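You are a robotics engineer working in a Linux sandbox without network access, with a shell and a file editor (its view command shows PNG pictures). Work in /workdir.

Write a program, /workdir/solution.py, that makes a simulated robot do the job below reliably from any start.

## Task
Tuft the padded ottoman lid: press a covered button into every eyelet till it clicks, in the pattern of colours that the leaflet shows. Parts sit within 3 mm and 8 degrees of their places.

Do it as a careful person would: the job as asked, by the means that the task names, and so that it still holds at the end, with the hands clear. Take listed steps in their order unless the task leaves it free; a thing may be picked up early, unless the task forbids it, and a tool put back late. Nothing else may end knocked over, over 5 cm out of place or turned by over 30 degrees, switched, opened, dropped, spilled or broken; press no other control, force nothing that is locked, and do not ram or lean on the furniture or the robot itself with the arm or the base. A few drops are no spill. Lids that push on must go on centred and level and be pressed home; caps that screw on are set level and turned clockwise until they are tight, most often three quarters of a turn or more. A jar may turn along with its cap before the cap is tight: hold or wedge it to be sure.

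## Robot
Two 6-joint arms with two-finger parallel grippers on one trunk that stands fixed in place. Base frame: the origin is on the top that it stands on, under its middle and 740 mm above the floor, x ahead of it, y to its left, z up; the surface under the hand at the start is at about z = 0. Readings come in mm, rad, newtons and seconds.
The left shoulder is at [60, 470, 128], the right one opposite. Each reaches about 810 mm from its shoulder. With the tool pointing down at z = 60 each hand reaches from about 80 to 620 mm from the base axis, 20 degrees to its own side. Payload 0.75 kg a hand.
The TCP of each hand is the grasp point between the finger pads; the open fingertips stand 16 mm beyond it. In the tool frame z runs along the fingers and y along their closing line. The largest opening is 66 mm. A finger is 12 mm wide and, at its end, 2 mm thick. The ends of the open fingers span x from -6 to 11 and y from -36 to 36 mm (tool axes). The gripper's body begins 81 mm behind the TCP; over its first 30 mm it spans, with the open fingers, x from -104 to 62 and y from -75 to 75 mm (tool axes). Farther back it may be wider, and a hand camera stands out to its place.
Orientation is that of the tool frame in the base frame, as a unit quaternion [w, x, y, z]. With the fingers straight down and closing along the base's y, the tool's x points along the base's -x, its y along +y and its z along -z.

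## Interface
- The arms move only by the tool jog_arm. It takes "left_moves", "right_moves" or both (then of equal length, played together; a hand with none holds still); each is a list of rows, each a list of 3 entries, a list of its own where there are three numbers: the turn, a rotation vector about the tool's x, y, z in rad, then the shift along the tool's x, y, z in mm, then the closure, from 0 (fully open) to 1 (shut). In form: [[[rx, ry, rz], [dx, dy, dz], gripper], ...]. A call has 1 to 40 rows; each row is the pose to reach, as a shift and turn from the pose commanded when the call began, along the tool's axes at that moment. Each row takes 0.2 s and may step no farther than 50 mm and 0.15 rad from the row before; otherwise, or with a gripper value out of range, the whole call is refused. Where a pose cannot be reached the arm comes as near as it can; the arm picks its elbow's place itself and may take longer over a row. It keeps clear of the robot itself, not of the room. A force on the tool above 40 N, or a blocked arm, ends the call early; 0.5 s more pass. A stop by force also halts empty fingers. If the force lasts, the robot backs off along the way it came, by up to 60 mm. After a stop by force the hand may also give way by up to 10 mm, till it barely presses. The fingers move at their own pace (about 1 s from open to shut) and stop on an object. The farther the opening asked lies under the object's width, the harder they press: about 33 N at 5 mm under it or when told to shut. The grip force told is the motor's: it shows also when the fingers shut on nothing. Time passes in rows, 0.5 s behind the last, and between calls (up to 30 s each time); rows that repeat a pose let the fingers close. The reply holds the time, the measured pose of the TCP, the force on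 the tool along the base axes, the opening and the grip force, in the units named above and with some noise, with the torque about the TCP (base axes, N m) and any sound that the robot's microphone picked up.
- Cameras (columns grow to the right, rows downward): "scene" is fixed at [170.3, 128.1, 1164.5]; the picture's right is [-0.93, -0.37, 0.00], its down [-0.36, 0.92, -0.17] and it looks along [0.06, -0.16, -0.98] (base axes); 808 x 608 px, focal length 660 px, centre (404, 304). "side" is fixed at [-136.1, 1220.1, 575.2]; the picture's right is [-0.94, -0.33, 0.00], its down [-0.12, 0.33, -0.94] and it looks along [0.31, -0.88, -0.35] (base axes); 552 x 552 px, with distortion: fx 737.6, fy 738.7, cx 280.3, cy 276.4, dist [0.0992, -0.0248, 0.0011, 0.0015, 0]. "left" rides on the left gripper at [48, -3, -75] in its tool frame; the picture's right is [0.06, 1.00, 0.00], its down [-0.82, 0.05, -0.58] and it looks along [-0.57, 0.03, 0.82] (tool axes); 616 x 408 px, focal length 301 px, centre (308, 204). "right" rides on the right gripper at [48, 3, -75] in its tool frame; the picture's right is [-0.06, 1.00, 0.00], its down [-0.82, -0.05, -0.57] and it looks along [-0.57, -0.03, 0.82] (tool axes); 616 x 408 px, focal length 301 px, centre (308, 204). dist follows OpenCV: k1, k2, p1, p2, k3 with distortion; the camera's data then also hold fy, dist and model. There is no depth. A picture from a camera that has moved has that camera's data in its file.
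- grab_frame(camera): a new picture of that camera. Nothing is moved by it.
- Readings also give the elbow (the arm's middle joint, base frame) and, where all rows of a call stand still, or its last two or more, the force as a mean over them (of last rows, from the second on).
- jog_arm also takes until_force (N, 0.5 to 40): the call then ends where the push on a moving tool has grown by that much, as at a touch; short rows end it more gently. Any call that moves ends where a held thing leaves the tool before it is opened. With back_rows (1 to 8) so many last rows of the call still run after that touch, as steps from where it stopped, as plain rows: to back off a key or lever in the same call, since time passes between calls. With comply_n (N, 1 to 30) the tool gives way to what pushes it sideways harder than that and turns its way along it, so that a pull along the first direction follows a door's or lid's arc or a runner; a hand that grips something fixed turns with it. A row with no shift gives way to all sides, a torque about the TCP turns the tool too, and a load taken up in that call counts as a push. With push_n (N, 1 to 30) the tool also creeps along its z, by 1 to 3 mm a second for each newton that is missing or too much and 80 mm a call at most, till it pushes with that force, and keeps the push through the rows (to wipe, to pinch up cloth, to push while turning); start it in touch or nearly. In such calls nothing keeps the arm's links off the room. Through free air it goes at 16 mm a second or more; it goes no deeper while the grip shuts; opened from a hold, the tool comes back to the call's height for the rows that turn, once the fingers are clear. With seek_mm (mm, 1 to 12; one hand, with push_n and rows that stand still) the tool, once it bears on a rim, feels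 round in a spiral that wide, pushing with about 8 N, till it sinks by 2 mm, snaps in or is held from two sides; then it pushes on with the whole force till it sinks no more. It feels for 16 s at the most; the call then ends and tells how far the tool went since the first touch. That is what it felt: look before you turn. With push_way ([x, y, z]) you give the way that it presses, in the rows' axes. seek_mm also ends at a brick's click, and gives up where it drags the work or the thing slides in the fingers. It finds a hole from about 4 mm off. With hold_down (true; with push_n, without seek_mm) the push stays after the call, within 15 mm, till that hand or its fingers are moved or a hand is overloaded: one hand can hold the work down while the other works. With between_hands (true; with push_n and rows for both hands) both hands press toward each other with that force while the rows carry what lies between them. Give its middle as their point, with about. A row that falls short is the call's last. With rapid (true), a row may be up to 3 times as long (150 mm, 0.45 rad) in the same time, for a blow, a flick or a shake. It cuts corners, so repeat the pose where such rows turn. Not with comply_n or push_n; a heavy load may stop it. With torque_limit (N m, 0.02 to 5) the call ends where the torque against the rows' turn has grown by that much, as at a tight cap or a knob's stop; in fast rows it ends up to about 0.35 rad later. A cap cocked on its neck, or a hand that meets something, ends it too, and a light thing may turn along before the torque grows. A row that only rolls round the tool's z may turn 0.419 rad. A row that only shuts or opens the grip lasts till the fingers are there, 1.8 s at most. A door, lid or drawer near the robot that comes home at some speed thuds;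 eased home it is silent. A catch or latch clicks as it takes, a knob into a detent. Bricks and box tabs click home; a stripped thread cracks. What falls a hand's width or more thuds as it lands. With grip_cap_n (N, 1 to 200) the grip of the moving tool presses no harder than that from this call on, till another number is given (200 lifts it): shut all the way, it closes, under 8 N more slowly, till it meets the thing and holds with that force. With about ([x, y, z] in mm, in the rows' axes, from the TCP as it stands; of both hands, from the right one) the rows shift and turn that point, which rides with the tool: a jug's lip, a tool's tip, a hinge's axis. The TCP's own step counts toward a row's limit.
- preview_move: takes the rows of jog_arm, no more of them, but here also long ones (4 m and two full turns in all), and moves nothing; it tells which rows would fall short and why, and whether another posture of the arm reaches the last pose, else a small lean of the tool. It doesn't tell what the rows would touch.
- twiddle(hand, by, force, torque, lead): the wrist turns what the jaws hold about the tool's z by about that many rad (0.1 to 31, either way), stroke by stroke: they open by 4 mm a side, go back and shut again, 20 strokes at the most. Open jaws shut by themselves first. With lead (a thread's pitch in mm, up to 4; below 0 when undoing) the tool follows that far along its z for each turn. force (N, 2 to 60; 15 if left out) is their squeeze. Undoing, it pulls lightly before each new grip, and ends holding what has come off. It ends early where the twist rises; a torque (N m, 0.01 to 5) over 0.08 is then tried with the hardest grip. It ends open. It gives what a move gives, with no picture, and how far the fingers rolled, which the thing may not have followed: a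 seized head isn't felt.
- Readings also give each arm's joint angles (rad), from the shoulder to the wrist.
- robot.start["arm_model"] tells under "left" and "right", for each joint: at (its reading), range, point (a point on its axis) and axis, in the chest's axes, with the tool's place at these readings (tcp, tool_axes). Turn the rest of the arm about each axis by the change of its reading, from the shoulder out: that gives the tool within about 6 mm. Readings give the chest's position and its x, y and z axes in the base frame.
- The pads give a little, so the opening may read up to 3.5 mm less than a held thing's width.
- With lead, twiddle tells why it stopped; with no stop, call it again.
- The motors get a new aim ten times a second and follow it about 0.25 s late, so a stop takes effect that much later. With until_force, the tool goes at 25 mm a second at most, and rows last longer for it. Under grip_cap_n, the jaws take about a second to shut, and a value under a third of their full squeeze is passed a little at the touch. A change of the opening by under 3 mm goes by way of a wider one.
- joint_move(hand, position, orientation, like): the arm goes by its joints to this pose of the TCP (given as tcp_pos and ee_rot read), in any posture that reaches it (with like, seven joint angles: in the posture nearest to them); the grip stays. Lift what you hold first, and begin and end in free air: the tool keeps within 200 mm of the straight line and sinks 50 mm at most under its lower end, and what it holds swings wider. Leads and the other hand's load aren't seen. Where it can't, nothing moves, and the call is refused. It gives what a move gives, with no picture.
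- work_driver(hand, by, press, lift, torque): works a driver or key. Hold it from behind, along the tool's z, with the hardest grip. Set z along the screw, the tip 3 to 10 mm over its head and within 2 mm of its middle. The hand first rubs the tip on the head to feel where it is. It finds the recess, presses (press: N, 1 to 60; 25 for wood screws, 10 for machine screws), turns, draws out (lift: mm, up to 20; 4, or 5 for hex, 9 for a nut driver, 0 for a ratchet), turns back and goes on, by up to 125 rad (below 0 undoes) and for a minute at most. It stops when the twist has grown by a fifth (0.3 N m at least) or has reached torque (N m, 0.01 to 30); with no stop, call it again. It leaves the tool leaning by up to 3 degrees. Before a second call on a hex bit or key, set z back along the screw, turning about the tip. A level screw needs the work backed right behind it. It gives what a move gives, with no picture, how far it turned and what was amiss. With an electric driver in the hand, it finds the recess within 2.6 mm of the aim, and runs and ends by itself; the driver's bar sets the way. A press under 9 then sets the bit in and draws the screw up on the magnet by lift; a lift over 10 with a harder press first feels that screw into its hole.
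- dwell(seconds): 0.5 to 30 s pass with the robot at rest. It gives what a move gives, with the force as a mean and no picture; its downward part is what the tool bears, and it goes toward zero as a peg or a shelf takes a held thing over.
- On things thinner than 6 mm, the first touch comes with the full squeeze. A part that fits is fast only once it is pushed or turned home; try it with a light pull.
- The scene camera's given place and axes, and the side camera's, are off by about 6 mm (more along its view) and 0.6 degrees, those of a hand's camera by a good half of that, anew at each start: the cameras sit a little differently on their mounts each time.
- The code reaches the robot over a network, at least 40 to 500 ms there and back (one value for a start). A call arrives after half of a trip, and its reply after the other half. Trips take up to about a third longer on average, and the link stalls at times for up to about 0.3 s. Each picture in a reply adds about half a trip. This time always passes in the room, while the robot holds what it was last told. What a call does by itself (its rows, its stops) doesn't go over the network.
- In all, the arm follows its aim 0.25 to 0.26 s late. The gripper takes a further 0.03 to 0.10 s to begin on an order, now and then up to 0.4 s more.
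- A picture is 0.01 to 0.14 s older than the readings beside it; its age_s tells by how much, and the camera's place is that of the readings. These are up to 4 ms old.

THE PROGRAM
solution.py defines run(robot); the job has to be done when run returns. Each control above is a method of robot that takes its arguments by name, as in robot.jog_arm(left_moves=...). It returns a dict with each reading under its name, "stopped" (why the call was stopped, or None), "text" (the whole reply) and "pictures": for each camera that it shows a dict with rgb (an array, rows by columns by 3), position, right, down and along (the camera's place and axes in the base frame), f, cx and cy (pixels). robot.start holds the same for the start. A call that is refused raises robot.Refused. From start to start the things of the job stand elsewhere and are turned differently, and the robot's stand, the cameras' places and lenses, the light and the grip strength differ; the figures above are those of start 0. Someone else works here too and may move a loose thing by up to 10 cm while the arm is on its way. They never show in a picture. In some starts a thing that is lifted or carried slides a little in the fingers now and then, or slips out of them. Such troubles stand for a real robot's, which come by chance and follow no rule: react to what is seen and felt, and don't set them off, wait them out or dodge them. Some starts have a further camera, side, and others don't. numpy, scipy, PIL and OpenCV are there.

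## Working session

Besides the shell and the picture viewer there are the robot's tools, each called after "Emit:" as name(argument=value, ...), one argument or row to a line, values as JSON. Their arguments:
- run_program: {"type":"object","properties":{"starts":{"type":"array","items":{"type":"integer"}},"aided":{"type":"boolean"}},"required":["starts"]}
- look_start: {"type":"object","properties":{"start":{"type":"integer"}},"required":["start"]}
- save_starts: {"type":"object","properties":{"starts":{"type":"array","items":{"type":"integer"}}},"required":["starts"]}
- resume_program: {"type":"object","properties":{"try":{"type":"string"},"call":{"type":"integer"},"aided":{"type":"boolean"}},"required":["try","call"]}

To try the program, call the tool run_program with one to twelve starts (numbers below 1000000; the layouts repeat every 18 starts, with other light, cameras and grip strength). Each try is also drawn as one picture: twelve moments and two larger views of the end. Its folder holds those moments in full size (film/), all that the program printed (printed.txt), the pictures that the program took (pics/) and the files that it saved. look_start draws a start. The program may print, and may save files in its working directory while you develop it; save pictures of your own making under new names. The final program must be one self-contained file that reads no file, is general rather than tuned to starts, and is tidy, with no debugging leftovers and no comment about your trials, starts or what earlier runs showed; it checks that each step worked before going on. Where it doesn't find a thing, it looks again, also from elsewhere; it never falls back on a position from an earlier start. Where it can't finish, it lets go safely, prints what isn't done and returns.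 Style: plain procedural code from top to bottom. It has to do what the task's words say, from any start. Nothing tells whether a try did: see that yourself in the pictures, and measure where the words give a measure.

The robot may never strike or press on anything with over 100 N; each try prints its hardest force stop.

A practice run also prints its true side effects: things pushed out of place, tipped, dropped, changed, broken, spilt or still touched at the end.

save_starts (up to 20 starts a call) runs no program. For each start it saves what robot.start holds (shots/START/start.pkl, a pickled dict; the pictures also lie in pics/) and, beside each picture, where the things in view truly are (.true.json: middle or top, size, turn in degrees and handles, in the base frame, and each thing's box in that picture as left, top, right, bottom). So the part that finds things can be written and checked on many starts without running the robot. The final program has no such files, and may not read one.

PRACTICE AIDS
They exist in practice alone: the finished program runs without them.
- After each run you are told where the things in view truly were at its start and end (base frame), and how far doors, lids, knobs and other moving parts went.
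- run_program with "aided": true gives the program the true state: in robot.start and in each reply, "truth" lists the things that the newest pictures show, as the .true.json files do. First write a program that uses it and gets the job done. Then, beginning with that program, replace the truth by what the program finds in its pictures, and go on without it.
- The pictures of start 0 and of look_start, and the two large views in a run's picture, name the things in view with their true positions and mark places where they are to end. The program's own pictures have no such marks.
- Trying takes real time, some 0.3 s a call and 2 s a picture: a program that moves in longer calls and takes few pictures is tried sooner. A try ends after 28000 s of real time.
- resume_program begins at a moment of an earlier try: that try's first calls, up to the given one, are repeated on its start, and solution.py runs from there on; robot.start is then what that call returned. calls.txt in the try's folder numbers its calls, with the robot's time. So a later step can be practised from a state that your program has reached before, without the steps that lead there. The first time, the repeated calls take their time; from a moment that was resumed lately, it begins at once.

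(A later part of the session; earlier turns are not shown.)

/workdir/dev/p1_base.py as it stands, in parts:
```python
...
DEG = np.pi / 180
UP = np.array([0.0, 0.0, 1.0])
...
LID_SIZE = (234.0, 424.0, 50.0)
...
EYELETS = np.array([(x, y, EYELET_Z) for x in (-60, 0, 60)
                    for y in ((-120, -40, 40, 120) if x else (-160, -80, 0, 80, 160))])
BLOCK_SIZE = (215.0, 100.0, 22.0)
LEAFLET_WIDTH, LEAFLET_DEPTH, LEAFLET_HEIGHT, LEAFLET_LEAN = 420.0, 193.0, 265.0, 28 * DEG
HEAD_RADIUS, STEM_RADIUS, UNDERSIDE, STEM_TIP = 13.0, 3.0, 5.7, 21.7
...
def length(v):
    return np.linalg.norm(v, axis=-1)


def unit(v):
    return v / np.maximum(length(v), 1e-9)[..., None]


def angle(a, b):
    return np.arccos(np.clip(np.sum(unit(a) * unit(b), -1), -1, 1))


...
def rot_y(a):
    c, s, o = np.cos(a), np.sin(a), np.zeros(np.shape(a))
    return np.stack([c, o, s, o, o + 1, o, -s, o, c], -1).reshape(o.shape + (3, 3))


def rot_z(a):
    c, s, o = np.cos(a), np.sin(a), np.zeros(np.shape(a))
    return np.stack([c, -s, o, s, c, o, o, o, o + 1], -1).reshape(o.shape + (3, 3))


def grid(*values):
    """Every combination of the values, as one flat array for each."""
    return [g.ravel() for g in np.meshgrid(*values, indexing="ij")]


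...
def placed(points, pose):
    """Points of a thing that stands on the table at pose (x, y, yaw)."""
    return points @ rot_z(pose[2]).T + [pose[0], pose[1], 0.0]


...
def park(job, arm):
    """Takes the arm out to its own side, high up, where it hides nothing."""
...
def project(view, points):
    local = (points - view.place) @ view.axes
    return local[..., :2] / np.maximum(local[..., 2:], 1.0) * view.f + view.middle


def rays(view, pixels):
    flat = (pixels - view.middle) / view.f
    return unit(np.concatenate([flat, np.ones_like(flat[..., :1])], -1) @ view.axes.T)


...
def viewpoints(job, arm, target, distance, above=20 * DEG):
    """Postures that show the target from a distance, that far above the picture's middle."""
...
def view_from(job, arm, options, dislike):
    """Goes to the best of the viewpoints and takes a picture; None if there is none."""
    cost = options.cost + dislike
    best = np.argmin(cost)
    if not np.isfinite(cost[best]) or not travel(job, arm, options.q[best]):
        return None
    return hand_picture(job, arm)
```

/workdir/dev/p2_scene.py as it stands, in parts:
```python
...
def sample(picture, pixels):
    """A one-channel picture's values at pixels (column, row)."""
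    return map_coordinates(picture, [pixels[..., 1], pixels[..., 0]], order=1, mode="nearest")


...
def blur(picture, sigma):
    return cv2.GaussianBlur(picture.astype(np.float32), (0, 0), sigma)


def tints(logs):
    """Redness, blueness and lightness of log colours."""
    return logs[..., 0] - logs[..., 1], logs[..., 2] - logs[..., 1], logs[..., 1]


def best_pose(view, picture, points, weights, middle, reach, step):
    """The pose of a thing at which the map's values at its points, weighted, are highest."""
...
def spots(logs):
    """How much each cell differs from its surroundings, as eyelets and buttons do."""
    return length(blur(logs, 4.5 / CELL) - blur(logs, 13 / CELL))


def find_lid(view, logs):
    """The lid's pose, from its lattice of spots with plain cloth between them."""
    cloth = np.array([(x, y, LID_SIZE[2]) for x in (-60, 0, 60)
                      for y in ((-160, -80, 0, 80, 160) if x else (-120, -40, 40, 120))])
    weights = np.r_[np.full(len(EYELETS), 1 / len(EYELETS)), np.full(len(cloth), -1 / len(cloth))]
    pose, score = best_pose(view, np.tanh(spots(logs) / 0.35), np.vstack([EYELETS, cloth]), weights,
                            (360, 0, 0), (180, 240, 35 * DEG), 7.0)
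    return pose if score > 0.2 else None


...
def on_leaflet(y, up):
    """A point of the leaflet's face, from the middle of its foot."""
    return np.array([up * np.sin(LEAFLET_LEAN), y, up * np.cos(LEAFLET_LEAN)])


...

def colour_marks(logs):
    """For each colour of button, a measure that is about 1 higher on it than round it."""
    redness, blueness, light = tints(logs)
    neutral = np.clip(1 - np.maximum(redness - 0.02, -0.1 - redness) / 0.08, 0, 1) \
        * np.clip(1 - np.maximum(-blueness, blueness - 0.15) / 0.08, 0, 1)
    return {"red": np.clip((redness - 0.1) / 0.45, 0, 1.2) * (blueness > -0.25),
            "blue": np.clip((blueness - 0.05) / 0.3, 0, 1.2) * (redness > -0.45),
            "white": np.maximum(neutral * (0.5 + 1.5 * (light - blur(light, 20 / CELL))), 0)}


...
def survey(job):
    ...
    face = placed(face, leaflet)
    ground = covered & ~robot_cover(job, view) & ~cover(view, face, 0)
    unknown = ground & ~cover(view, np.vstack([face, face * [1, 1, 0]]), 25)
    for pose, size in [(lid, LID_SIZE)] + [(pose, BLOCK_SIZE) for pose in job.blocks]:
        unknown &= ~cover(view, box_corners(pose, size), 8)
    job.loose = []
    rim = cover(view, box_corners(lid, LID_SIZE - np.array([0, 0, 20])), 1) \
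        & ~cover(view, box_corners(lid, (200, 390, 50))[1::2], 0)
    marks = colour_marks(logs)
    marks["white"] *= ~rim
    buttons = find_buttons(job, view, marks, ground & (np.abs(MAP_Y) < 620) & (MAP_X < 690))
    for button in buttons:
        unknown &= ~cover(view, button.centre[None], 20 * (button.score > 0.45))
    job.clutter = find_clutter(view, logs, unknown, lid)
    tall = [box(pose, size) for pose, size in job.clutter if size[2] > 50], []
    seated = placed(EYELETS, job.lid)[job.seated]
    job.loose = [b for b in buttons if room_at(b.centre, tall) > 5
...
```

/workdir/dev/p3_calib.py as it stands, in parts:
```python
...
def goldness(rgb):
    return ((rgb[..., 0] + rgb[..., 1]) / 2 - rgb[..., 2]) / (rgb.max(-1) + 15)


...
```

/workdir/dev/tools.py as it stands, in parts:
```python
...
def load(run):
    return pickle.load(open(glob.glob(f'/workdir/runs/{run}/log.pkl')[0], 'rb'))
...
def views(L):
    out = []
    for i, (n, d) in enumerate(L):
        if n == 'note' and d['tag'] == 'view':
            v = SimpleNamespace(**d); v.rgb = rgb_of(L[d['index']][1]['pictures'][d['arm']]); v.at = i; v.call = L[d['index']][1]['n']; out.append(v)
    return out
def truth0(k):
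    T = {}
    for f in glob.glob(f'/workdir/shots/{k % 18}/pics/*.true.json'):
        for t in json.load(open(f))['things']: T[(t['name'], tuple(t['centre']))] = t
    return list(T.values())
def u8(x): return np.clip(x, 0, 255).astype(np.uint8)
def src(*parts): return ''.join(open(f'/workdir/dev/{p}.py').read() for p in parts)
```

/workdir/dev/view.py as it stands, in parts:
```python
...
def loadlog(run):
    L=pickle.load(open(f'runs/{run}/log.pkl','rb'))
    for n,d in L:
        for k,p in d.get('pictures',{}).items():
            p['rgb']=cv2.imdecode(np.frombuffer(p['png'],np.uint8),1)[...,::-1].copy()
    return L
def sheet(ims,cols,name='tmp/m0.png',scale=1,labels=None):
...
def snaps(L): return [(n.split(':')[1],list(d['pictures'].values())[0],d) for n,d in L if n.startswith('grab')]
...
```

```bash
cd /workdir; cat tmp/t6.py; echo ------; cat tmp/t7.py; echo -----; cat dev/view.py; cat runs/009_start0/printed.txt; cat shots/0/pics/000_scene.true.json | head -c 3000
```

```text
import sys; sys.path.insert(0,'/workdir/dev')
from tools import *
exec(src('p1_base','p2_scene','p3_calib'))
L=load(sys.argv[1]); V=views(L)
J=[d for n,d in L if n=='note' and d['tag']=='job'][0]
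job=SimpleNamespace(arms=[new_arm('left'),new_arm('right')],lid=J['lid'])
M=[(i,d) for i,(n,d) in enumerate(L) if n=='note' and d['tag']=='move']
for a in job.arms:
    C=[v for v in V if v.arm==a.name]
    a.errors=J['errors'][a.name=='right']
    b=new_arm(a.name); place_camera(b,C[:7])
    for v in C:
        v=hand_camera(a,v); w,p,_=match_rings(v,find_rings(v),job.lid,35)
        if len(w)<5: continue
        P=placed(EYELETS,[345,0,0])[w]
        def cam(x): return SimpleNamespace(f=v.f,middle=v.middle,place=v.place+x[:3],axes=turn(x[3:]/200)@v.axes)
        r=least_squares(lambda x:(project(cam(x),P)-p).ravel(),np.zeros(6)); c=cam(r.x)
        R=c.axes@b.eye_axes.T; tcp=c.place-R@b.eye
        m=[d for i,d in M if i<v.at][-1]; prev=m['stops'][-2] if len(m['stops'])>1 else m['q0']
        print(a.name[0],len(w),'%.2f'%np.sqrt(np.mean(r.fun**2)),'dq',(inverse(a,tcp,R)-v.q)/DEG,'lev',weight_lever(v.q)[1:5],'dir',np.sign(m['stops'][-1]-prev).astype(int),'q5 %.1f'%v.q[5])
------
import sys; sys.path.insert(0,'/workdir/dev')
from tools import *
exec(src('p1_base','p2_scene','p3_calib'))
for run in sys.argv[1:]:
  L=load(run); V=views(L)
  J=[d for n,d in L if n=='note' and d['tag']=='job'][0]
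  lid=[t for t in L[0][1]['truth'] if 'lid' in t['name']][0]
  for h in ('left','right'):
    a=new_arm(h); C=[v for v in V if v.arm==h]
    a.errors=J['errors'][h=='right']; a.eye=C[-1].eye
    S=[]
    for v in C:
        v=hand_camera(a,v); w,p,_=match_rings(v,find_rings(v),J['lid'],35)
        if len(w)>=4: S.append((v,w,p))
    b=new_arm(h); place_camera(b,C[:7]); tipeye=b.eye.copy()
    for free in (0.01,1):
      sp=np.r_[[.035]*6,[.02]*6,3,3,3,[.01]*3,[4]*3,.02,0.03*free]
      def res(x):
        y=x*sp; b.eye=CAMERA_PLACE[h]+y[18:21]
        P=placed(EYELETS,[*lid['centre'][:2],J['lid'][2]+y[21]])
        out=[]
        for v,w,p in S:
            c=hand_camera(b,v,y[:18]); c.f=v.f*(1+y[22]); out.append((project(c,P[w])-p).ravel()/0.3)
        return np.r_[np.concatenate(out),x]
      r=least_squares(res,np.zeros(23)); y=r.x*sp
      print(run,h,len(S),'rms %.2f'%(0.3*np.sqrt(np.mean(r.fun[:-23]**2))),y[:12]/DEG,y[12:15],'tw',y[15:18]/DEG,'eye',y[18:21],'eye-tip',CAMERA_PLACE[h]+y[18:21]-tipeye,'f %.3f'%y[22])
-----
import pickle, cv2, numpy as np, sys
def loadlog(run):
    L=pickle.load(open(f'runs/{run}/log.pkl','rb'))
    for n,d in L:
        for k,p in d.get('pictures',{}).items():
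            p['rgb']=cv2.imdecode(np.frombuffer(p['png'],np.uint8),1)[...,::-1].copy()
    return L
def sheet(ims,cols,name='tmp/m0.png',scale=1,labels=None):
    out=[]
    h=max(i.shape[0] for i in ims); w=max(i.shape[1] for i in ims)
    for k,im in enumerate(ims):
        c=np.zeros((h,w,3),np.uint8); c[:im.shape[0],:im.shape[1]]=im[...,::-1] if im.ndim==3 else im[...,None]
        if scale!=1: c=cv2.resize(c,None,fx=scale,fy=scale,interpolation=cv2.INTER_CUBIC if scale>1 else cv2.INTER_AREA)
        if labels: cv2.putText(c,str(labels[k]),(4,16),0,0.55,(0,255,255),1,cv2.LINE_AA)
        out.append(c)
    while len(out)%cols: out.append(np.zeros_like(out[0]))
    cv2.imwrite(name,np.vstack([np.hstack(out[i:i+cols]) for i in range(0,len(out),cols)]))
def snaps(L): return [(n.split(':')[1],list(d['pictures'].values())[0],d) for n,d in L if n.startswith('grab')]
if __name__=='__main__':
    L=loadlog(sys.argv[1]); s=snaps(L)
    if len(sys.argv)>2: s=[x for x in s if x[0] in sys.argv[2].split(',')]
    sheet([x[1]['rgb'] for x in s],3 if len(s)>4 else 2,labels=[x[0] for x in s])
left 8 0.11; left 10 0.14; left 9 0.13; left 9 0.21; left 7 0.25; left 8 0.51; left 7 0.55; right 7 0.52; right 9 0.5; right 9 0.49; right 10 0.57; right 7 0.57; right 9 0.62; right 4 0.61; 
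lid [-0.24 -4.34] -0.7172426966805336 -90.0 t 102.8
t 230.8
{"time_s": 0.0, "things": [{"name": "padded ottoman lid", "centre": [345.0, 0.0, 25.0], "size": [424.0, 234.0, 50.0], "yaw": -90.0, "tilt": 0, "foot_top_z": [0.0, 50.0], "box": [228, 177, 442, 446]}, {"name": "covered button", "centre": [458.0, 324.0, 20.0], "size": [26.0, 26.0, 30.0], "yaw": 129.0, "tilt": 10, "foot_top_z": [2.0, 38.0], "box": [192, 450, 208, 466]}, {"name": "covered button", "centre": [110.0, -63.0, 15.0], "size": [26.0, 26.0, 30.0], "yaw": 82.0, "tilt": 0, "foot_top_z": [0.0, 30.0], "box": [468, 314, 483, 330]}, {"name": "covered button", "centre": [173.0, 191.0, 15.0], "size": [26.0, 26.0, 30.0], "yaw": -50.0, "tilt": 0, "foot_top_z": [0.0, 30.0], "box": [380, 439, 396, 454]}, {"name": "covered button", "centre": [265.0, 231.0, 13.0], "size": [26.0, 26.0, 30.0], "yaw": -12.0, "tilt": 97, "foot_top_z": [-7.0, 33.0], "box": [323, 439, 339, 457]}, {"name": "covered button", "centre": [495.0, -251.0, 16.0], "size": [26.0, 26.0, 30.0], "yaw": -127.0, "tilt": 150, "foot_top_z": [-6.0, 38.0], "box": [306, 144, 321, 158]}, {"name": "covered button", "centre": [537.0, 257.0, 15.0], "size": [26.0, 26.0, 30.0], "yaw": -40.0, "tilt": 0, "foot_top_z": [0.0, 30.0], "box": [167, 396, 184, 411]}, {"name": "covered button", "centre": [247.0, 390.0, 15.0], "size": [26.0, 26.0, 30.0], "yaw": -150.0, "tilt": 0, "foot_top_z": [0.0, 30.0], "box": [293, 536, 304, 553]}, {"name": "covered button", "centre": [130.0, -248.0, 15.0], "size": [26.0, 26.0, 30.0], "yaw": 120.0, "tilt": 0, "foot_top_z": [0.0, 30.0], "box": [494, 214, 509, 230]}, {"name": "covered button", "centre": [185.0, -436.0, 15.0], "size": [26.0, 26.0, 30.0], "yaw": 69.0, "tilt": 0, "foot_top_z": [0.0, 30.0], "box": [501, 112, 516, 127]}, {"name": "covered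 button", "centre": [441.0, 435.0, 15.0], "size": [26.0, 26.0, 30.0], "yaw": -166.0, "tilt": 0, "foot_top_z": [0.0, 30.0], "box": [174, 518, 192, 535]}, {"name": "covered button", "centre": [499.0, -406.0, 15.0], "size": [26.0, 26.0, 30.0], "yaw": -172.0, "tilt": 0, "foot_top_z": [0.0, 30.0], "box": [337, 67, 351, 82]}, {"name": "covered button", "centre": [183.0, -245.0, 15.0], "size": [26.0, 26.0, 30.0], "yaw": -64.0, "tilt": 0, "foot_top_z": [0.0, 30.0], "box": [466, 205, 481, 221]}, {"name": "covered button", "centre": [180.0, 330.0, 15.0], "size": [26.0, 26.0, 30.0], "yaw": -116.0, "tilt": 0, "foot_top_z": [0.0, 30.0], "box": [345, 516, 361, 533]}, {"name": "button block", "centre": [345.0, -305.0, 11.0], "size": [100.0, 215.0, 22.0], "yaw": -90.0, "tilt": 0, "foot_top_z": [0.0, 22.0], "box": [336, 108, 466, 201]}, {"name": "button block", "centre": [345.0, 305.0, 11.0], "size": [100.0, 215.0, 22.0], "yaw": -90.0, "tilt": 0, "foot_top_z": [0.0, 22.0], "box": [197, 421, 339, 519]}]}
```

View /workdir/start0/pics/000_scene.png

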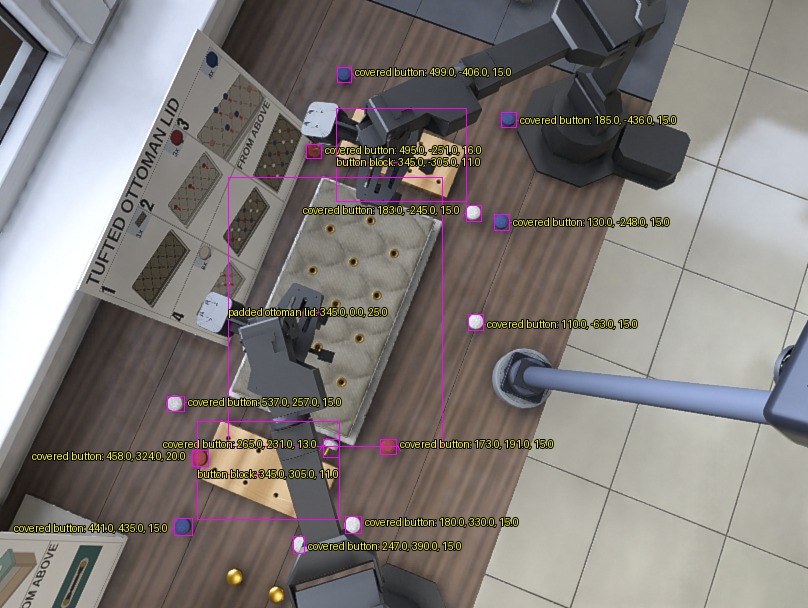

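```bash
cd /workdir; cat > tmp/t8.py <<'E'
import sys; sys.path.insert(0,'/workdir/dev')
from tools import *
for k in range(18):
    T=truth0(k)
    lid=[t for t in T if 'lid' in t['name']][0]
    B=[t for t in T if t['name']=='covered button']
    print(k,'lid',lid['centre'][:2],lid['yaw'],len(B),'|',' '.join('(%d,%d,%d;t%d y%d)'%(*t['centre'],t['tilt'],t['yaw']) for t in B if t['tilt']>3 or t['centre'][2]>16))
E
python3 tmp/t8.py
```

```text
0 lid [345.0, 0.0] -90.0 13 | (458,324,20;t10 y129) (265,231,13;t97 y-12) (495,-251,16;t150 y-127)
1 lid [332.0, -62.0] -90.0 13 | 
2 lid [345.0, 0.0] -90.0 13 | (498,182,10;t59 y-56)
3 lid [386.0, 23.0] -90.0 13 | (261,-234,21;t0 y-140) (124,-279,10;t58 y66) (524,278,10;t59 y-143)
4 lid [359.0, -6.0] -92.0 13 | 
5 lid [345.0, 0.0] -90.0 13 | (191,368,15;t165 y-106)
6 lid [372.0, -4.0] -87.0 13 | (355,374,13;t97 y-180)
7 lid [347.0, -2.0] -90.0 13 | (298,-252,21;t1 y11) (534,-290,13;t97 y-98)
8 lid [349.0, 12.0] -91.0 13 | (271,-426,13;t97 y2)
9 lid [278.0, -27.0] 91.0 13 | (317,-333,21;t0 y-147)
10 lid [345.0, 0.0] -90.0 13 | (233,322,20;t7 y-176) (409,245,10;t58 y-4) (390,-410,15;t165 y-179) (130,-335,21;t4 y30) (361,435,10;t58 y-145)
11 lid [343.0, -77.0] -91.0 13 | 
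12 lid [327.0, -4.0] -91.0 13 | (360,225,13;t97 y13) (213,-344,13;t97 y89) (438,-251,21;t6 y-47)
13 lid [338.0, 47.0] -90.0 13 | (454,-232,15;t165 y72) (556,377,15;t165 y31) (524,316,13;t97 y130)
14 lid [362.0, -63.0] 88.0 13 | 
15 lid [353.0, -12.0] -92.0 13 | (237,-358,21;t1 y50)
16 lid [345.0, 0.0] -90.0 13 | (395,430,13;t97 y-149) (306,229,13;t97 y12)
17 lid [371.0, 1.0] -90.0 13 | (532,-265,10;t59 y-61)
```

```bash
cd /workdir; cat > tmp/t9.py <<'E'
import sys; sys.path.insert(0,'/workdir/dev')
from tools import *
exec(src('p1_base','p2_scene','p3_calib'))
L=load(sys.argv[1]); V=views(L)
ims=[];lab=[]
for i,(n,d) in enumerate(L):
    if n=='note' and d['tag']=='button' and d['ok']:
        v=[v for v in V if v.at<i][-1]
        p=project(v,np.array(d['truth']['centre'],float))
        im=cv2.getRectSubPix(v.rgb,(100,100),tuple(p))
        ims.append(u8(im)); lab.append('%d t%d'%(len(ims)-1,d['truth']['tilt']))
sheet(ims,7,'tmp/m0.png',2,lab)
E
python3 tmp/t9.py 009_start0
```

```text
(no output)
```

View /workdir/tmp/m0.png

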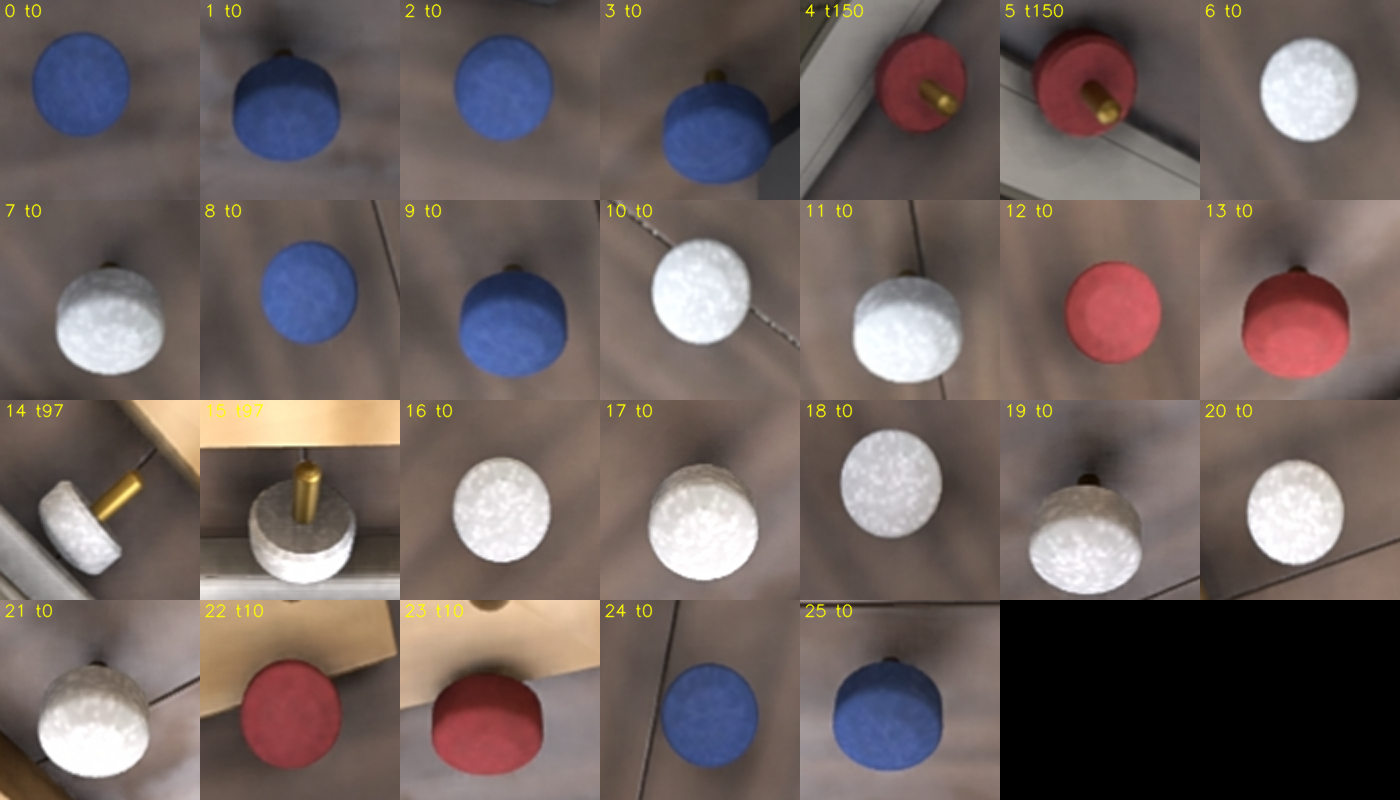

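```bash
cd /workdir; cat > tmp/t10.py <<'E'
import sys; sys.path.insert(0,'/workdir/dev')
from tools import *
exec(src('p1_base','p2_scene','p3_calib'))
L=load(sys.argv[1]); V=views(L)
ims=[]
for i,(n,d) in enumerate(L):
    if n=='note' and d['tag']=='leaf':
        v=[v for v in V if v.at<i][-1]
        ims.append(u8(v.rgb))
        up,y=np.meshgrid(np.arange(204,0,-.5),np.arange(80,-228,-.5),indexing='ij')
        P=placed(np.stack([up*np.sin(LEAFLET_LEAN),y,up*np.cos(LEAFLET_LEAN)],-1),d['leaflet'])
        ims.append(u8(cv2.remap(v.rgb,project(v,P).astype(np.float32),None,cv2.INTER_CUBIC)))
        print(d['leaflet'],v.place)
sheet(ims,2,'tmp/m0.png',1)
E
python3 tmp/t10.py 009_start0
```

```text
[502.58 -81.02   0.01] [ 330.48 -205.8   165.81]
[502.58 -81.02   0.01] [ 274.51 -200.87  209.44]
```

View /workdir/tmp/m0.png

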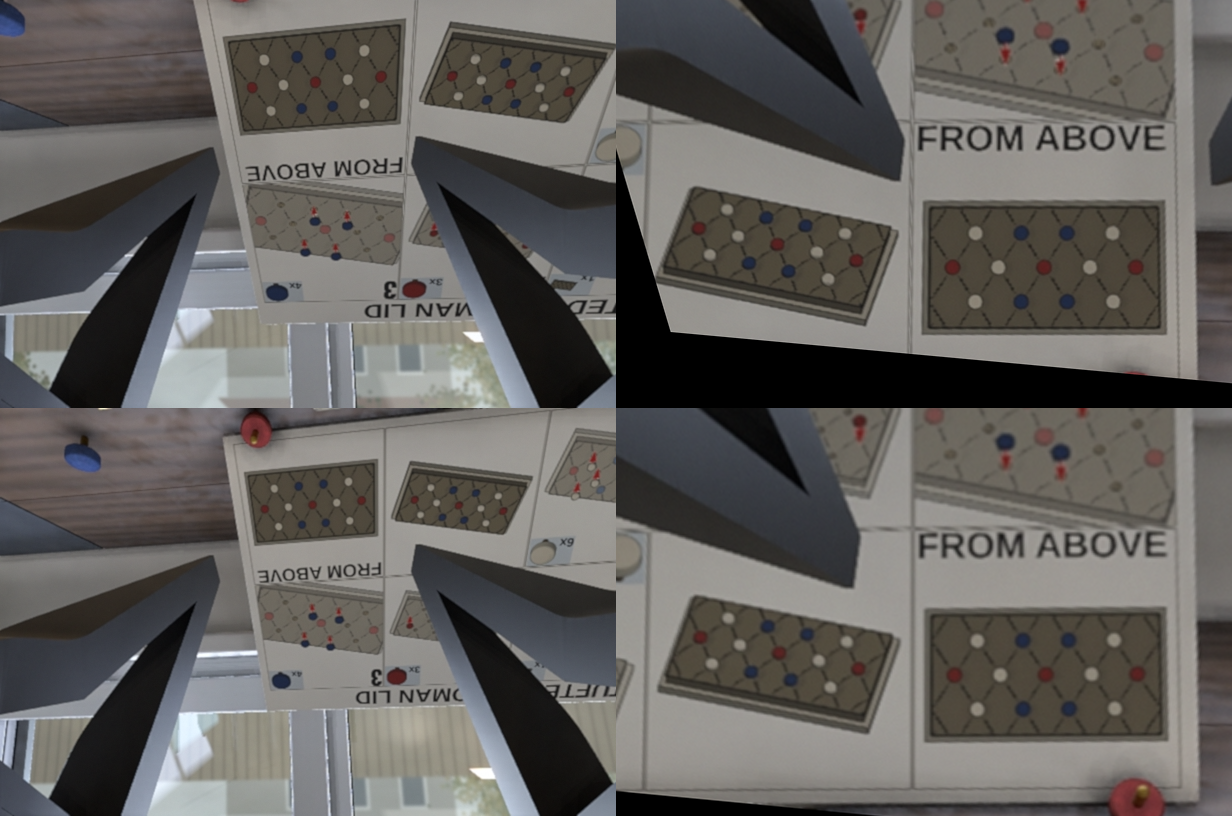

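```bash
cd /workdir; cat > dev/p4_leaflet.py <<'E'


# ---------------------------------------------------------------- reading the leaflet

PANEL = (-135.0, 70.0)


def colour_of(logs):
    """The name of a log colour that is given relative to the lid's cloth."""
    redness, blueness, _ = tints(logs)
    if max(redness, blueness) > 0.28:
        return "red" if redness > blueness else "blue"
    return "white" if blueness > -0.3 else None


def read_panel(job, view):
    """The colour of each eyelet in the leaflet's drawing from above; None if it is unclear."""
    up, y = np.meshgrid(PANEL[1] + np.arange(-60, 60, 0.5), PANEL[0] + np.arange(-90, 90, 0.5),
                        indexing="ij")
    pixels = project(view, placed(np.moveaxis(on_leaflet(y, up), 0, -1), job.leaflet))
    logs = np.log(cv2.remap(view.rgb, pixels.astype(np.float32), None, cv2.INTER_LINEAR) + 4)
    spot = np.tanh(length(blur(logs, 3) - blur(logs, 10)) / 0.3)
    column, row, scale, slant = grid(np.arange(140, 221, 1.5), np.arange(85, 156, 1.5),
                                     np.arange(0.53, 0.62, 0.015), np.arange(-2, 3) * 1.5 * DEG)
    drawn = np.vstack([EYELETS, CLOTH]) @ rot_z(slant) * scale[:, None, None]
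    cells = drawn[..., 1::-1] + np.c_[column, row][:, None]
    values = sample(spot, cells)
    best = np.argmax(values[:, :len(EYELETS)].mean(1) - values[:, len(EYELETS):].mean(1))
    colours = np.stack([sample(blur(logs[..., k], 2), cells[best]) for k in range(3)], -1)
    colours = colours[:len(EYELETS)] - np.median(colours[len(EYELETS):], 0)
    names = [colour_of(colour) for colour in colours]
    if any(name is None or (name == "white" and colour[1] < 0.3) for name, colour in zip(names, colours)):
        return None
    return names


def read_pattern(job):
    """Looks at the leaflet until two views of it agree; gives the colours or None."""
    target = placed(on_leaflet(*PANEL), job.leaflet)
    square = rot_z(job.leaflet[2]) @ [np.cos(LEAFLET_LEAN), 0, -np.sin(LEAFLET_LEAN)]
    readings = []
    for arm in job.arms[::-1]:
        for distance, aside in ((230, 0), (270, 15), (200, -15), (310, -25)):
            options = viewpoints(job, arm, target, distance, 21 * DEG)
            view = view_from(job, arm, options,
                             angle(options.sight, rot_z(aside * DEG) @ square) / (5 * DEG))
            names = view and read_panel(job, view)
            if names in readings:
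                park(job, arm)
                return names
            readings += [names] if names else []
        park(job, arm)
    return None
E
python3 - <<'E'
import re
s=open('/workdir/dev/p2_scene.py').read()
s=s.replace('''    cloth = np.array([(x, y, LID_SIZE[2]) for x in (-60, 0, 60)
                      for y in ((-160, -80, 0, 80, 160) if x else (-120, -40, 40, 120))])
    weights = np.r_[np.full(len(EYELETS), 1 / len(EYELETS)), np.full(len(cloth), -1 / len(cloth))]
    pose, score = best_pose(view, np.tanh(spots(logs) / 0.35), np.vstack([EYELETS, cloth]), weights,''','''    weights = np.r_[np.full(len(EYELETS), 1 / len(EYELETS)), np.full(len(CLOTH), -1 / len(CLOTH))]
    pose, score = best_pose(view, np.tanh(spots(logs) / 0.35), np.vstack([EYELETS, CLOTH]), weights,''')
open('/workdir/dev/p2_scene.py','w').write(s)
s=open('/workdir/dev/p1_base.py').read()
s=s.replace('''BLOCK_SIZE = (215''','''CLOTH = np.array([(x, y, LID_SIZE[2]) for x in (-60, 0, 60)
                  for y in ((-160, -80, 0, 80, 160) if x else (-120, -40, 40, 120))])
BLOCK_SIZE = (215''')
open('/workdir/dev/p1_base.py','w').write(s)
E
cat > dev/p5_button.py <<'E'


# ---------------------------------------------------------------- a button in a hand's picture

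# Profiles of head and stem: (distance along the axis, radius).
HEAD = np.array([(UNDERSIDE, 11.6), (4.2, HEAD_RADIUS), (-4.3, 12.0), (-6.8, 9.0), (-8.3, 3.0)])
STEM = np.array([(UNDERSIDE, STEM_RADIUS), (STEM_TIP - 1, STEM_RADIUS), (STEM_TIP, 2.0)])
WAYS = np.stack([f(np.arange(0, 360, 6) * DEG) for f in (np.cos, np.sin)], -1)
ALL_AXES = np.array([rot_z(yaw) @ rot_y(tilt) @ -UP for tilt in np.arange(0, 181, 15) * DEG
                     for yaw in np.linspace(0, 2 * np.pi, 1 + int(24 * np.sin(tilt)), endpoint=False)])


def across(axis):
    """Two unit vectors square to the axis and to each other."""
    first = unit(np.cross(axis, np.eye(3)[np.argmin(np.abs(axis))]))
    return np.array([first, np.cross(axis, first)])


def surface(centre, axis, profile):
    circle = WAYS[::2] @ across(axis)
    return (centre + profile[:, :1, None] * axis + profile[:, 1:, None] * circle).reshape(-1, 3)


def beyond(pixels, shape):
    """How far pixels lie outside the convex hull of the pixels `shape`."""
    return (pixels @ WAYS.T - (shape @ WAYS.T).max(0)).max(-1)


def rim_of(shape, spacing):
    """Evenly spaced points on a convex hull, and their outward normals."""
    hull = cv2.convexHull(shape.astype(np.float32))[:, 0].astype(float)
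    sides = np.roll(hull, -1, 0) - hull
    ends = np.cumsum(length(sides))
    along = np.arange(0, ends[-1], spacing)
    k = np.searchsorted(ends, along)
    points = hull[k] + sides[k] - unit(sides[k]) * (ends[k] - along)[:, None]
    return points, unit(sides[k]) @ [[0, -1], [1, 0]]


def outlines(view, centre, axis, spacing):
    """The visible outline, as (points, normals), of the head and of the stem."""
    head, stem = (project(view, surface(centre, axis, profile)) for profile in (HEAD, STEM))
    (head_rim, head_normals), (stem_rim, stem_normals) = rim_of(head, spacing), rim_of(stem, spacing)
    if axis @ (centre - view.place) > UNDERSIDE * -1:
        free, shown = np.full(len(head_rim), True), beyond(stem_rim, head) > 1
    else:
        free, shown = beyond(head_rim, stem) > 1, np.full(len(stem_rim), True)
    return (head_rim[free], head_normals[free]), (stem_rim[shown], stem_normals[shown])


def cues(view, colour, scale):
    """How much each pixel looks like a head of that colour, and like brass."""
    logs = np.log(blur(view.rgb, 0.6) + 4) - view.tint
    head = colour_marks(logs, 22 * scale)[colour]
    return np.clip(head, 0, 1), np.clip((goldness(np.exp(logs)) - 0.25) / 0.2, 0, 1)


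def rough_pose(view, looks, guess, axes, reach, scale):
    """The best match of the button's outline among these axes and shifts up to `reach` mm."""
    soft = blur(view.rgb, 0.5 * scale)
    dy, dx = np.gradient(soft, axis=(0, 1)) / (soft.mean(-1, keepdims=True) + 25) * scale
    edges = np.stack([dx * dx, 2 * dx * dy, dy * dy], -1).sum(-2)
    edges /= edges[..., :1] + edges[..., 2:] + 0.01
    features = np.dstack([edges, blur(looks[0], 0.5 * scale), blur(looks[1], 0.4 * scale)])
    shifts = np.round(np.stack(grid(*[np.arange(-reach, reach + 0.1, 1.0)] * 2), -1) * scale).astype(int)

    def at(points):
        cells = np.round(points).astype(int)[:, None] + shifts
        return features[np.clip(cells[..., 1], 0, len(soft) - 1), np.clip(cells[..., 0], 0, soft.shape[1] - 1)]

    def on_edge(points, normals):
        x, y = normals.T
        return np.einsum("psk,pk->s", at(points)[..., :3], np.c_[x * x, x * y, y * y])

    scores = []
    for axis in axes:
        (head, out), (stem, side) = outlines(view, guess.centre, axis, 2.5 * scale)
        step = at(head - 1.5 * scale * out)[..., 3] - at(head + 1.5 * scale * out)[..., 3]
        inner = at((head[::3] + head.mean(0)) / 2)[..., 3:]
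        score = (on_edge(head, out) + step.sum(0)) / len(head) + (inner[..., 0] - inner[..., 1] * 0.0).mean(0) * 0.5
        brass = at(stem - 1.2 * scale * side)[..., 4] - at(stem + 1.5 * scale * side)[..., 4]
        scores.append(score + (brass.sum(0) + 0.3 * on_edge(stem, side) - 0.45 * len(stem)) / 18)
    k, j = np.unravel_index(np.argmax(scores), np.shape(scores))
    sight = rays(view, project(view, guess.centre) + shifts[j])
    return view.place + sight * length(guess.centre - view.place), axes[k]


def edge_points(view, look, points, normals, reach):
    """Along each normal, the edge where the look ends; and whether there is a clear one."""
    offsets = np.arange(-reach - 2, reach + 2.1, 0.5)
    lines = points[:, None] + normals[:, None] * offsets[:, None]
    colours = np.stack([sample(view.rgb[..., k], lines) for k in range(3)], -1)
    change = length(colours[:, 4:] - colours[:, :-4])
    fading = sample(look, lines[:, :-4]) - sample(look, lines[:, 4:])
    strength = np.tanh(change / (colours[:, 2:-2].mean(-1) + 25) / 0.5) + 0.7 * fading
    peak = np.argmax(strength * np.exp(-0.4 * (offsets[2:-2] / reach) ** 2), 1)
    near = change * (np.abs(np.arange(change.shape[1]) - peak[:, None]) <= 3)
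    weights = np.maximum(near - 0.6 * near.max(1, keepdims=True), 0) + 1e-9
    found = points + normals * (weights @ offsets[2:-2] / weights.sum(1))[:, None]
    inside = np.all((found > 2) & (found < np.array(view.rgb.shape[1::-1]) - 3), -1)
    return found, inside & (strength[np.arange(len(peak)), peak] > 0.2)


def fit_button(view, guess, axes, reach, doubt):
    """Fits a button near the guess, whose place and axis are in `doubt` by (mm, rad); or None."""
    scale = view.f / ((guess.centre - view.place) @ view.axes[:, 2])
    looks = cues(view, guess.colour, scale)
    centre, axis = rough_pose(view, looks, guess, axes, reach, scale)
    tilts = across(axis)

    def pose(x):
        return centre + x[:3], unit(axis + x[3:] @ tilts / 20)

    def misses(x, edges):
        return np.concatenate([beyond(points, project(view, surface(*pose(x), profile)))
                               for points, profile in zip(edges, (HEAD, STEM))])

    def softened(x, edges):
        miss = misses(x, edges) / 0.5
        return np.r_[np.sign(miss) * np.sqrt(np.log1p(miss ** 2)),
                     (pose(x)[0] - guess.centre) / doubt[0], (pose(x)[1] - guess.axis) / doubt[1]]

    x = np.zeros(5)
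    for within in (2.0, 1.2, 0.8):
        parts = outlines(view, *pose(x), 1.2 * scale)
        edges = [edge_points(view, look, *part, within * scale) for look, part in zip(looks, parts)]
        edges = [points[clear] for points, clear in edges]
        x = least_squares(softened, x, args=(edges,), max_nfev=12, diff_step=None).x
    head = parts[0][0]
    share = np.sum(np.abs(misses(x, edges)[:len(edges[0])]) < 0.45 * scale) / len(head)
    inner = (head + head.mean(0)) / 2
    logs = np.log(np.median([sample(view.rgb[..., k], inner) for k in range(3)], 1) + 4) - view.tint
    found = SimpleNamespace(colour=colour_of(logs), centre=pose(x)[0], axis=pose(x)[1], share=share, edges=edges, miss=misses(x, edges))
    return found
E
sed -i 's/^def colour_marks(logs):/def colour_marks(logs, surroundings):/; s/blur(light, 20 \/ CELL))), 0)}/blur(light, surroundings))), 0)}/; s/marks = colour_marks(logs)$/marks = colour_marks(logs, 20 \/ CELL)/' dev/p2_scene.py
cat > tmp/t11.py <<'E'
import sys; sys.path.insert(0,'/workdir/dev')
from tools import *
exec(src('p1_base','p2_scene','p3_calib','p4_leaflet','p5_button'))
L=load(sys.argv[1]); V=views(L)
tint={}
for h in ('left','right'):
    v=[v for v in V if v.arm==h][0]
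    px=project(v,placed(CLOTH,v.lid)); px=px[np.all((px>0)&(px<[616,140]),1)]
    c=np.log(np.median([sample(blur(v.rgb[...,k],2),px) for k in range(3)],1)+4); tint[h]=c-c.mean(); print(h,len(px),c,tint[h])
ims=[];lab=[]
def draw(v,f,c,half=50,z=4):
    p=project(v,c); M=np.array([[z,0,z*(half-p[0])],[0,z,z*(half-p[1])]])
    im=u8(cv2.warpAffine(v.rgb,M,(2*half*z,2*half*z),flags=cv2.INTER_CUBIC)).copy()
    for part,col in zip(outlines(v,f.centre,f.axis,1.5),((0,255,0),(0,255,255))):
        for q in part[0]: cv2.circle(im,tuple(np.round(M@np.r_[q,1]).astype(int)),0,col,-1)
    for e in f.edges:
        for q in e: cv2.circle(im,tuple(np.round(M@np.r_[q,1]).astype(int)),1,(255,0,255),-1)
    return im
for i,(n,d) in enumerate(L):
    if n=='note' and d['tag']=='leaf':
        v=[v for v in V if v.at<i][-1]; t=time.time(); print(''.join(c[0] for c in read_panel(SimpleNamespace(leaflet=d['leaflet']),v)),time.time()-t)
    if n=='note' and d['tag']=='button' and d['ok']:
        v=[v for v in V if v.at<i][-1]; v.tint=tint[v.arm]
        g=SimpleNamespace(**d['b']); t=time.time()
        f=fit_button(v,g,ALL_AXES,13,(12,1.0))
        T=d['truth']
        print(len(ims),v.arm[0],g.colour,f.colour,'t',T['tilt'],'fit %.0f'%(angle(f.axis,-UP)/DEG),'err',f.centre+6.7*f.axis-T['centre'],'share %.2f'%f.share,'rms %.2f'%np.median(np.abs(f.miss)),'%.1fs'%(time.time()-t))
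        ims.append(draw(v,f,f.centre+3*f.axis,40,3)); lab.append('%d t%d'%(len(ims)-1,d['truth']['tilt']))
sheet(ims,7,'tmp/m0.png',1,lab)
E
python3 tmp/t11.py 009_start0
```

```text
left 3 [5.04 5.   4.93] [ 0.05  0.01 -0.06]
right 3 [5.07 5.05 5.01] [ 0.02  0.01 -0.03]
wbbwrwrwrwbbw 0.538764238357544
wbbwrwrwrwbbw 0.3049490451812744
0 r blue blue t 0 fit 27 err [-6.77 -5.91  2.74] share 0.97 rms 0.12 1.9s
1 r blue blue t 0 fit 44 err [ 1.43 -5.21  2.5 ] share 0.94 rms 0.31 2.1s
2 r blue blue t 0 fit 27 err [-5.44  0.16  3.98] share 0.93 rms 0.15 1.9s
3 r blue blue t 0 fit 49 err [-8.89  1.68  5.1 ] share 0.80 rms 0.50 1.9s
4 r red red t 150 fit 151 err [-4.24 -7.02  0.37] share 0.94 rms 0.33 2.1s
5 r red red t 150 fit 150 err [-3.64 -5.78  3.11] share 0.96 rms 0.41 1.9s
6 r white white t 0 fit 26 err [-3.67 -3.13  5.04] share 0.92 rms 0.17 2.2s
7 r white white t 0 fit 46 err [0.6  2.33 6.04] share 0.93 rms 0.38 2.1s
8 r blue blue t 0 fit 28 err [-1.15  0.41  4.11] share 0.96 rms 0.14 1.9s
9 r blue blue t 0 fit 83 err [-2.22  4.22 11.23] share 1.00 rms 0.16 2.0s
10 r white white t 0 fit 30 err [ 0.41 -2.1   5.72] share 0.96 rms 0.22 1.9s
11 r white white t 0 fit 47 err [0.67 4.13 6.81] share 0.94 rms 0.39 2.1s
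12 l red red t 0 fit 29 err [ 4.61 -5.87 -0.41] share 0.93 rms 0.19 2.0s
13 l red red t 0 fit 43 err [ 5.16 -5.15  1.08] share 0.99 rms 0.28 2.0s
14 l white white t 97 fit 90 err [ 1.99 -3.31 -2.11] share 0.66 rms 0.73 1.8s
15 l white white t 97 fit 3 err [ 0.33 -7.51 -3.08] share 0.93 rms 0.31 2.0s
16 l white white t 0 fit 28 err [2.42 0.73 1.72] share 0.93 rms 0.19 1.9s
17 l white white t 0 fit 29 err [ 7.87 -5.22 -3.06] share 0.71 rms 0.54 1.8s
18 l white white t 0 fit 29 err [-2.62 -4.7   4.97] share 0.92 rms 0.17 1.8s
19 l white white t 0 fit 24 err [  9.27 -11.29  -4.  ] share 0.78 rms 0.34 2.2s
20 l white white t 0 fit 30 err [ 3.13 -5.1   1.5 ] share 0.92 rms 0.21 2.0s
21 l white white t 0 fit 30 err [ 3.61 -4.85 -2.44] share 0.64 rms 0.52 2.0s
22 l red red t 10 fit 37 err [ 3.3  -0.32  6.59] share 0.93 rms 0.19 1.7s
23 l red red t 10 fit 44 err [ 7.08 -7.01 -0.93] share 0.66 rms 0.64 1.6s
24 l blue blue t 0 fit 30 err [ 5.15 -6.08  3.1 ] share 1.00 rms 0.24 1.8s
25 l blue blue t 0 fit 41 err [ 4.42 -4.41  0.64] share 0.93 rms 0.26 1.8s
```

View /workdir/tmp/m0.png

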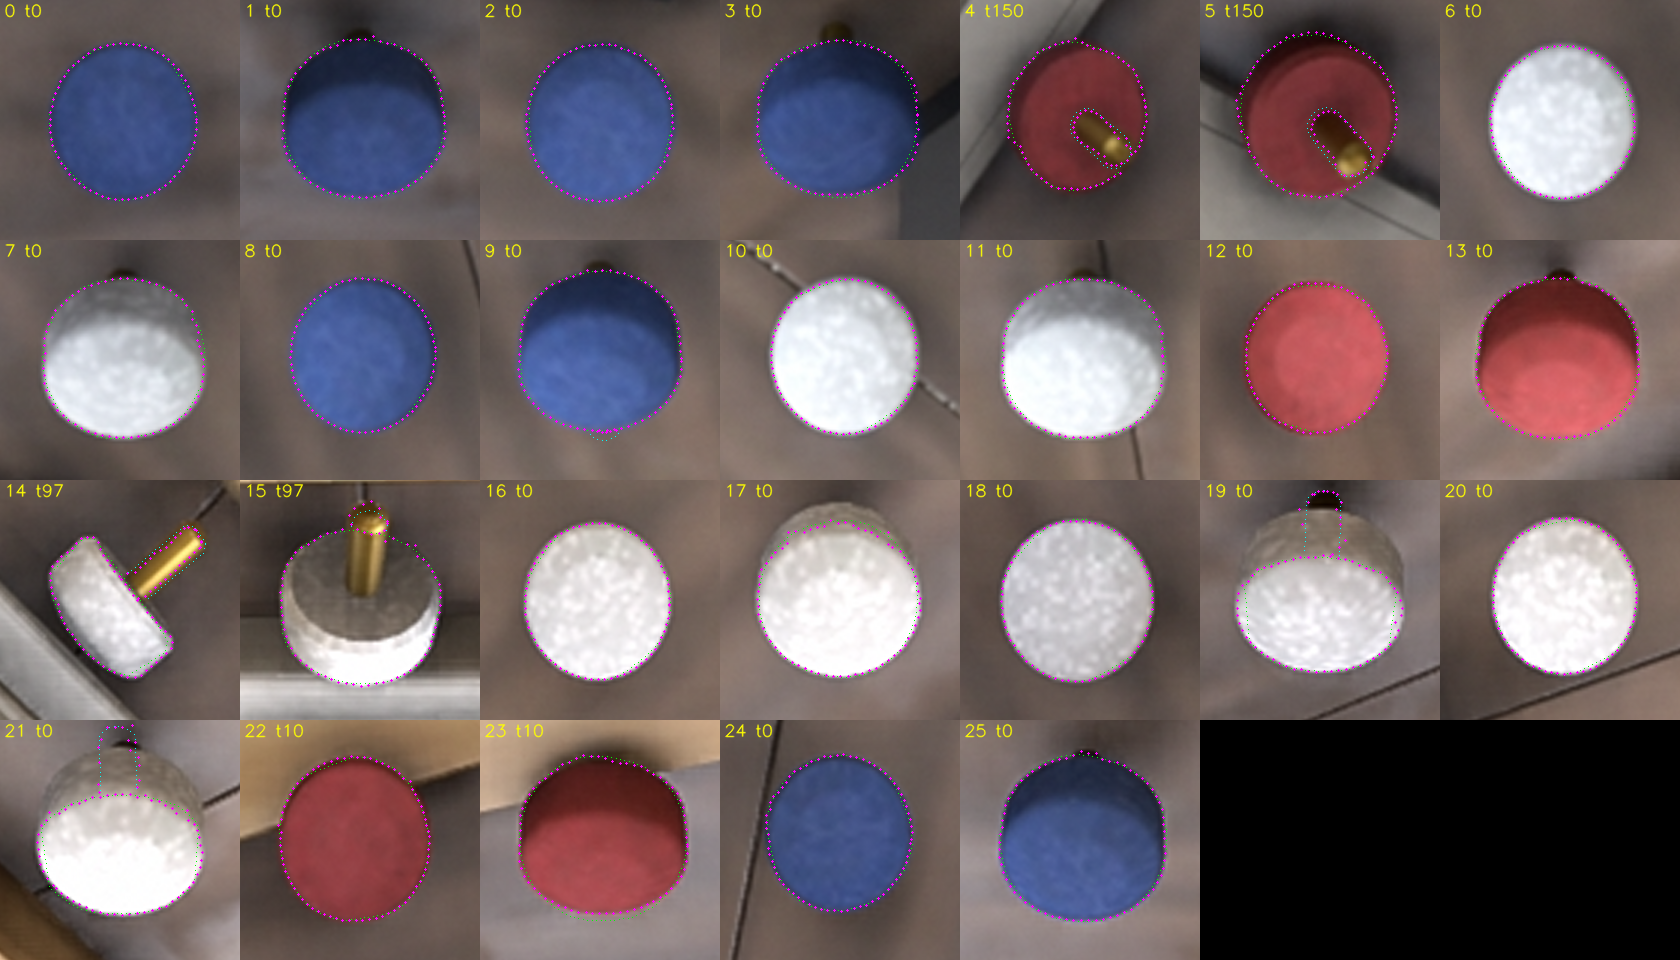

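```bash
cd /workdir; python3 - <<'E'
import sys; sys.path.insert(0,'dev')
from view import *
L=loadlog('005_start0'); s=snaps(L)
print([x[0] for x in s])
s=[x for x in s if x[1]['rgb'].shape[0]==408]
sheet([x[1]['rgb'][40:260,180:460] for x in s][:15],5,labels=[x[0] for x in s],scale=1.15)
E
```

```text
['hover', 'down', 'held', 'up', 'over', 'near', 'in76', 'in72', 'in68', 'in64', 'open', 'up2', 'near2', 'p1', 'p3', 'p5', 'end']
```

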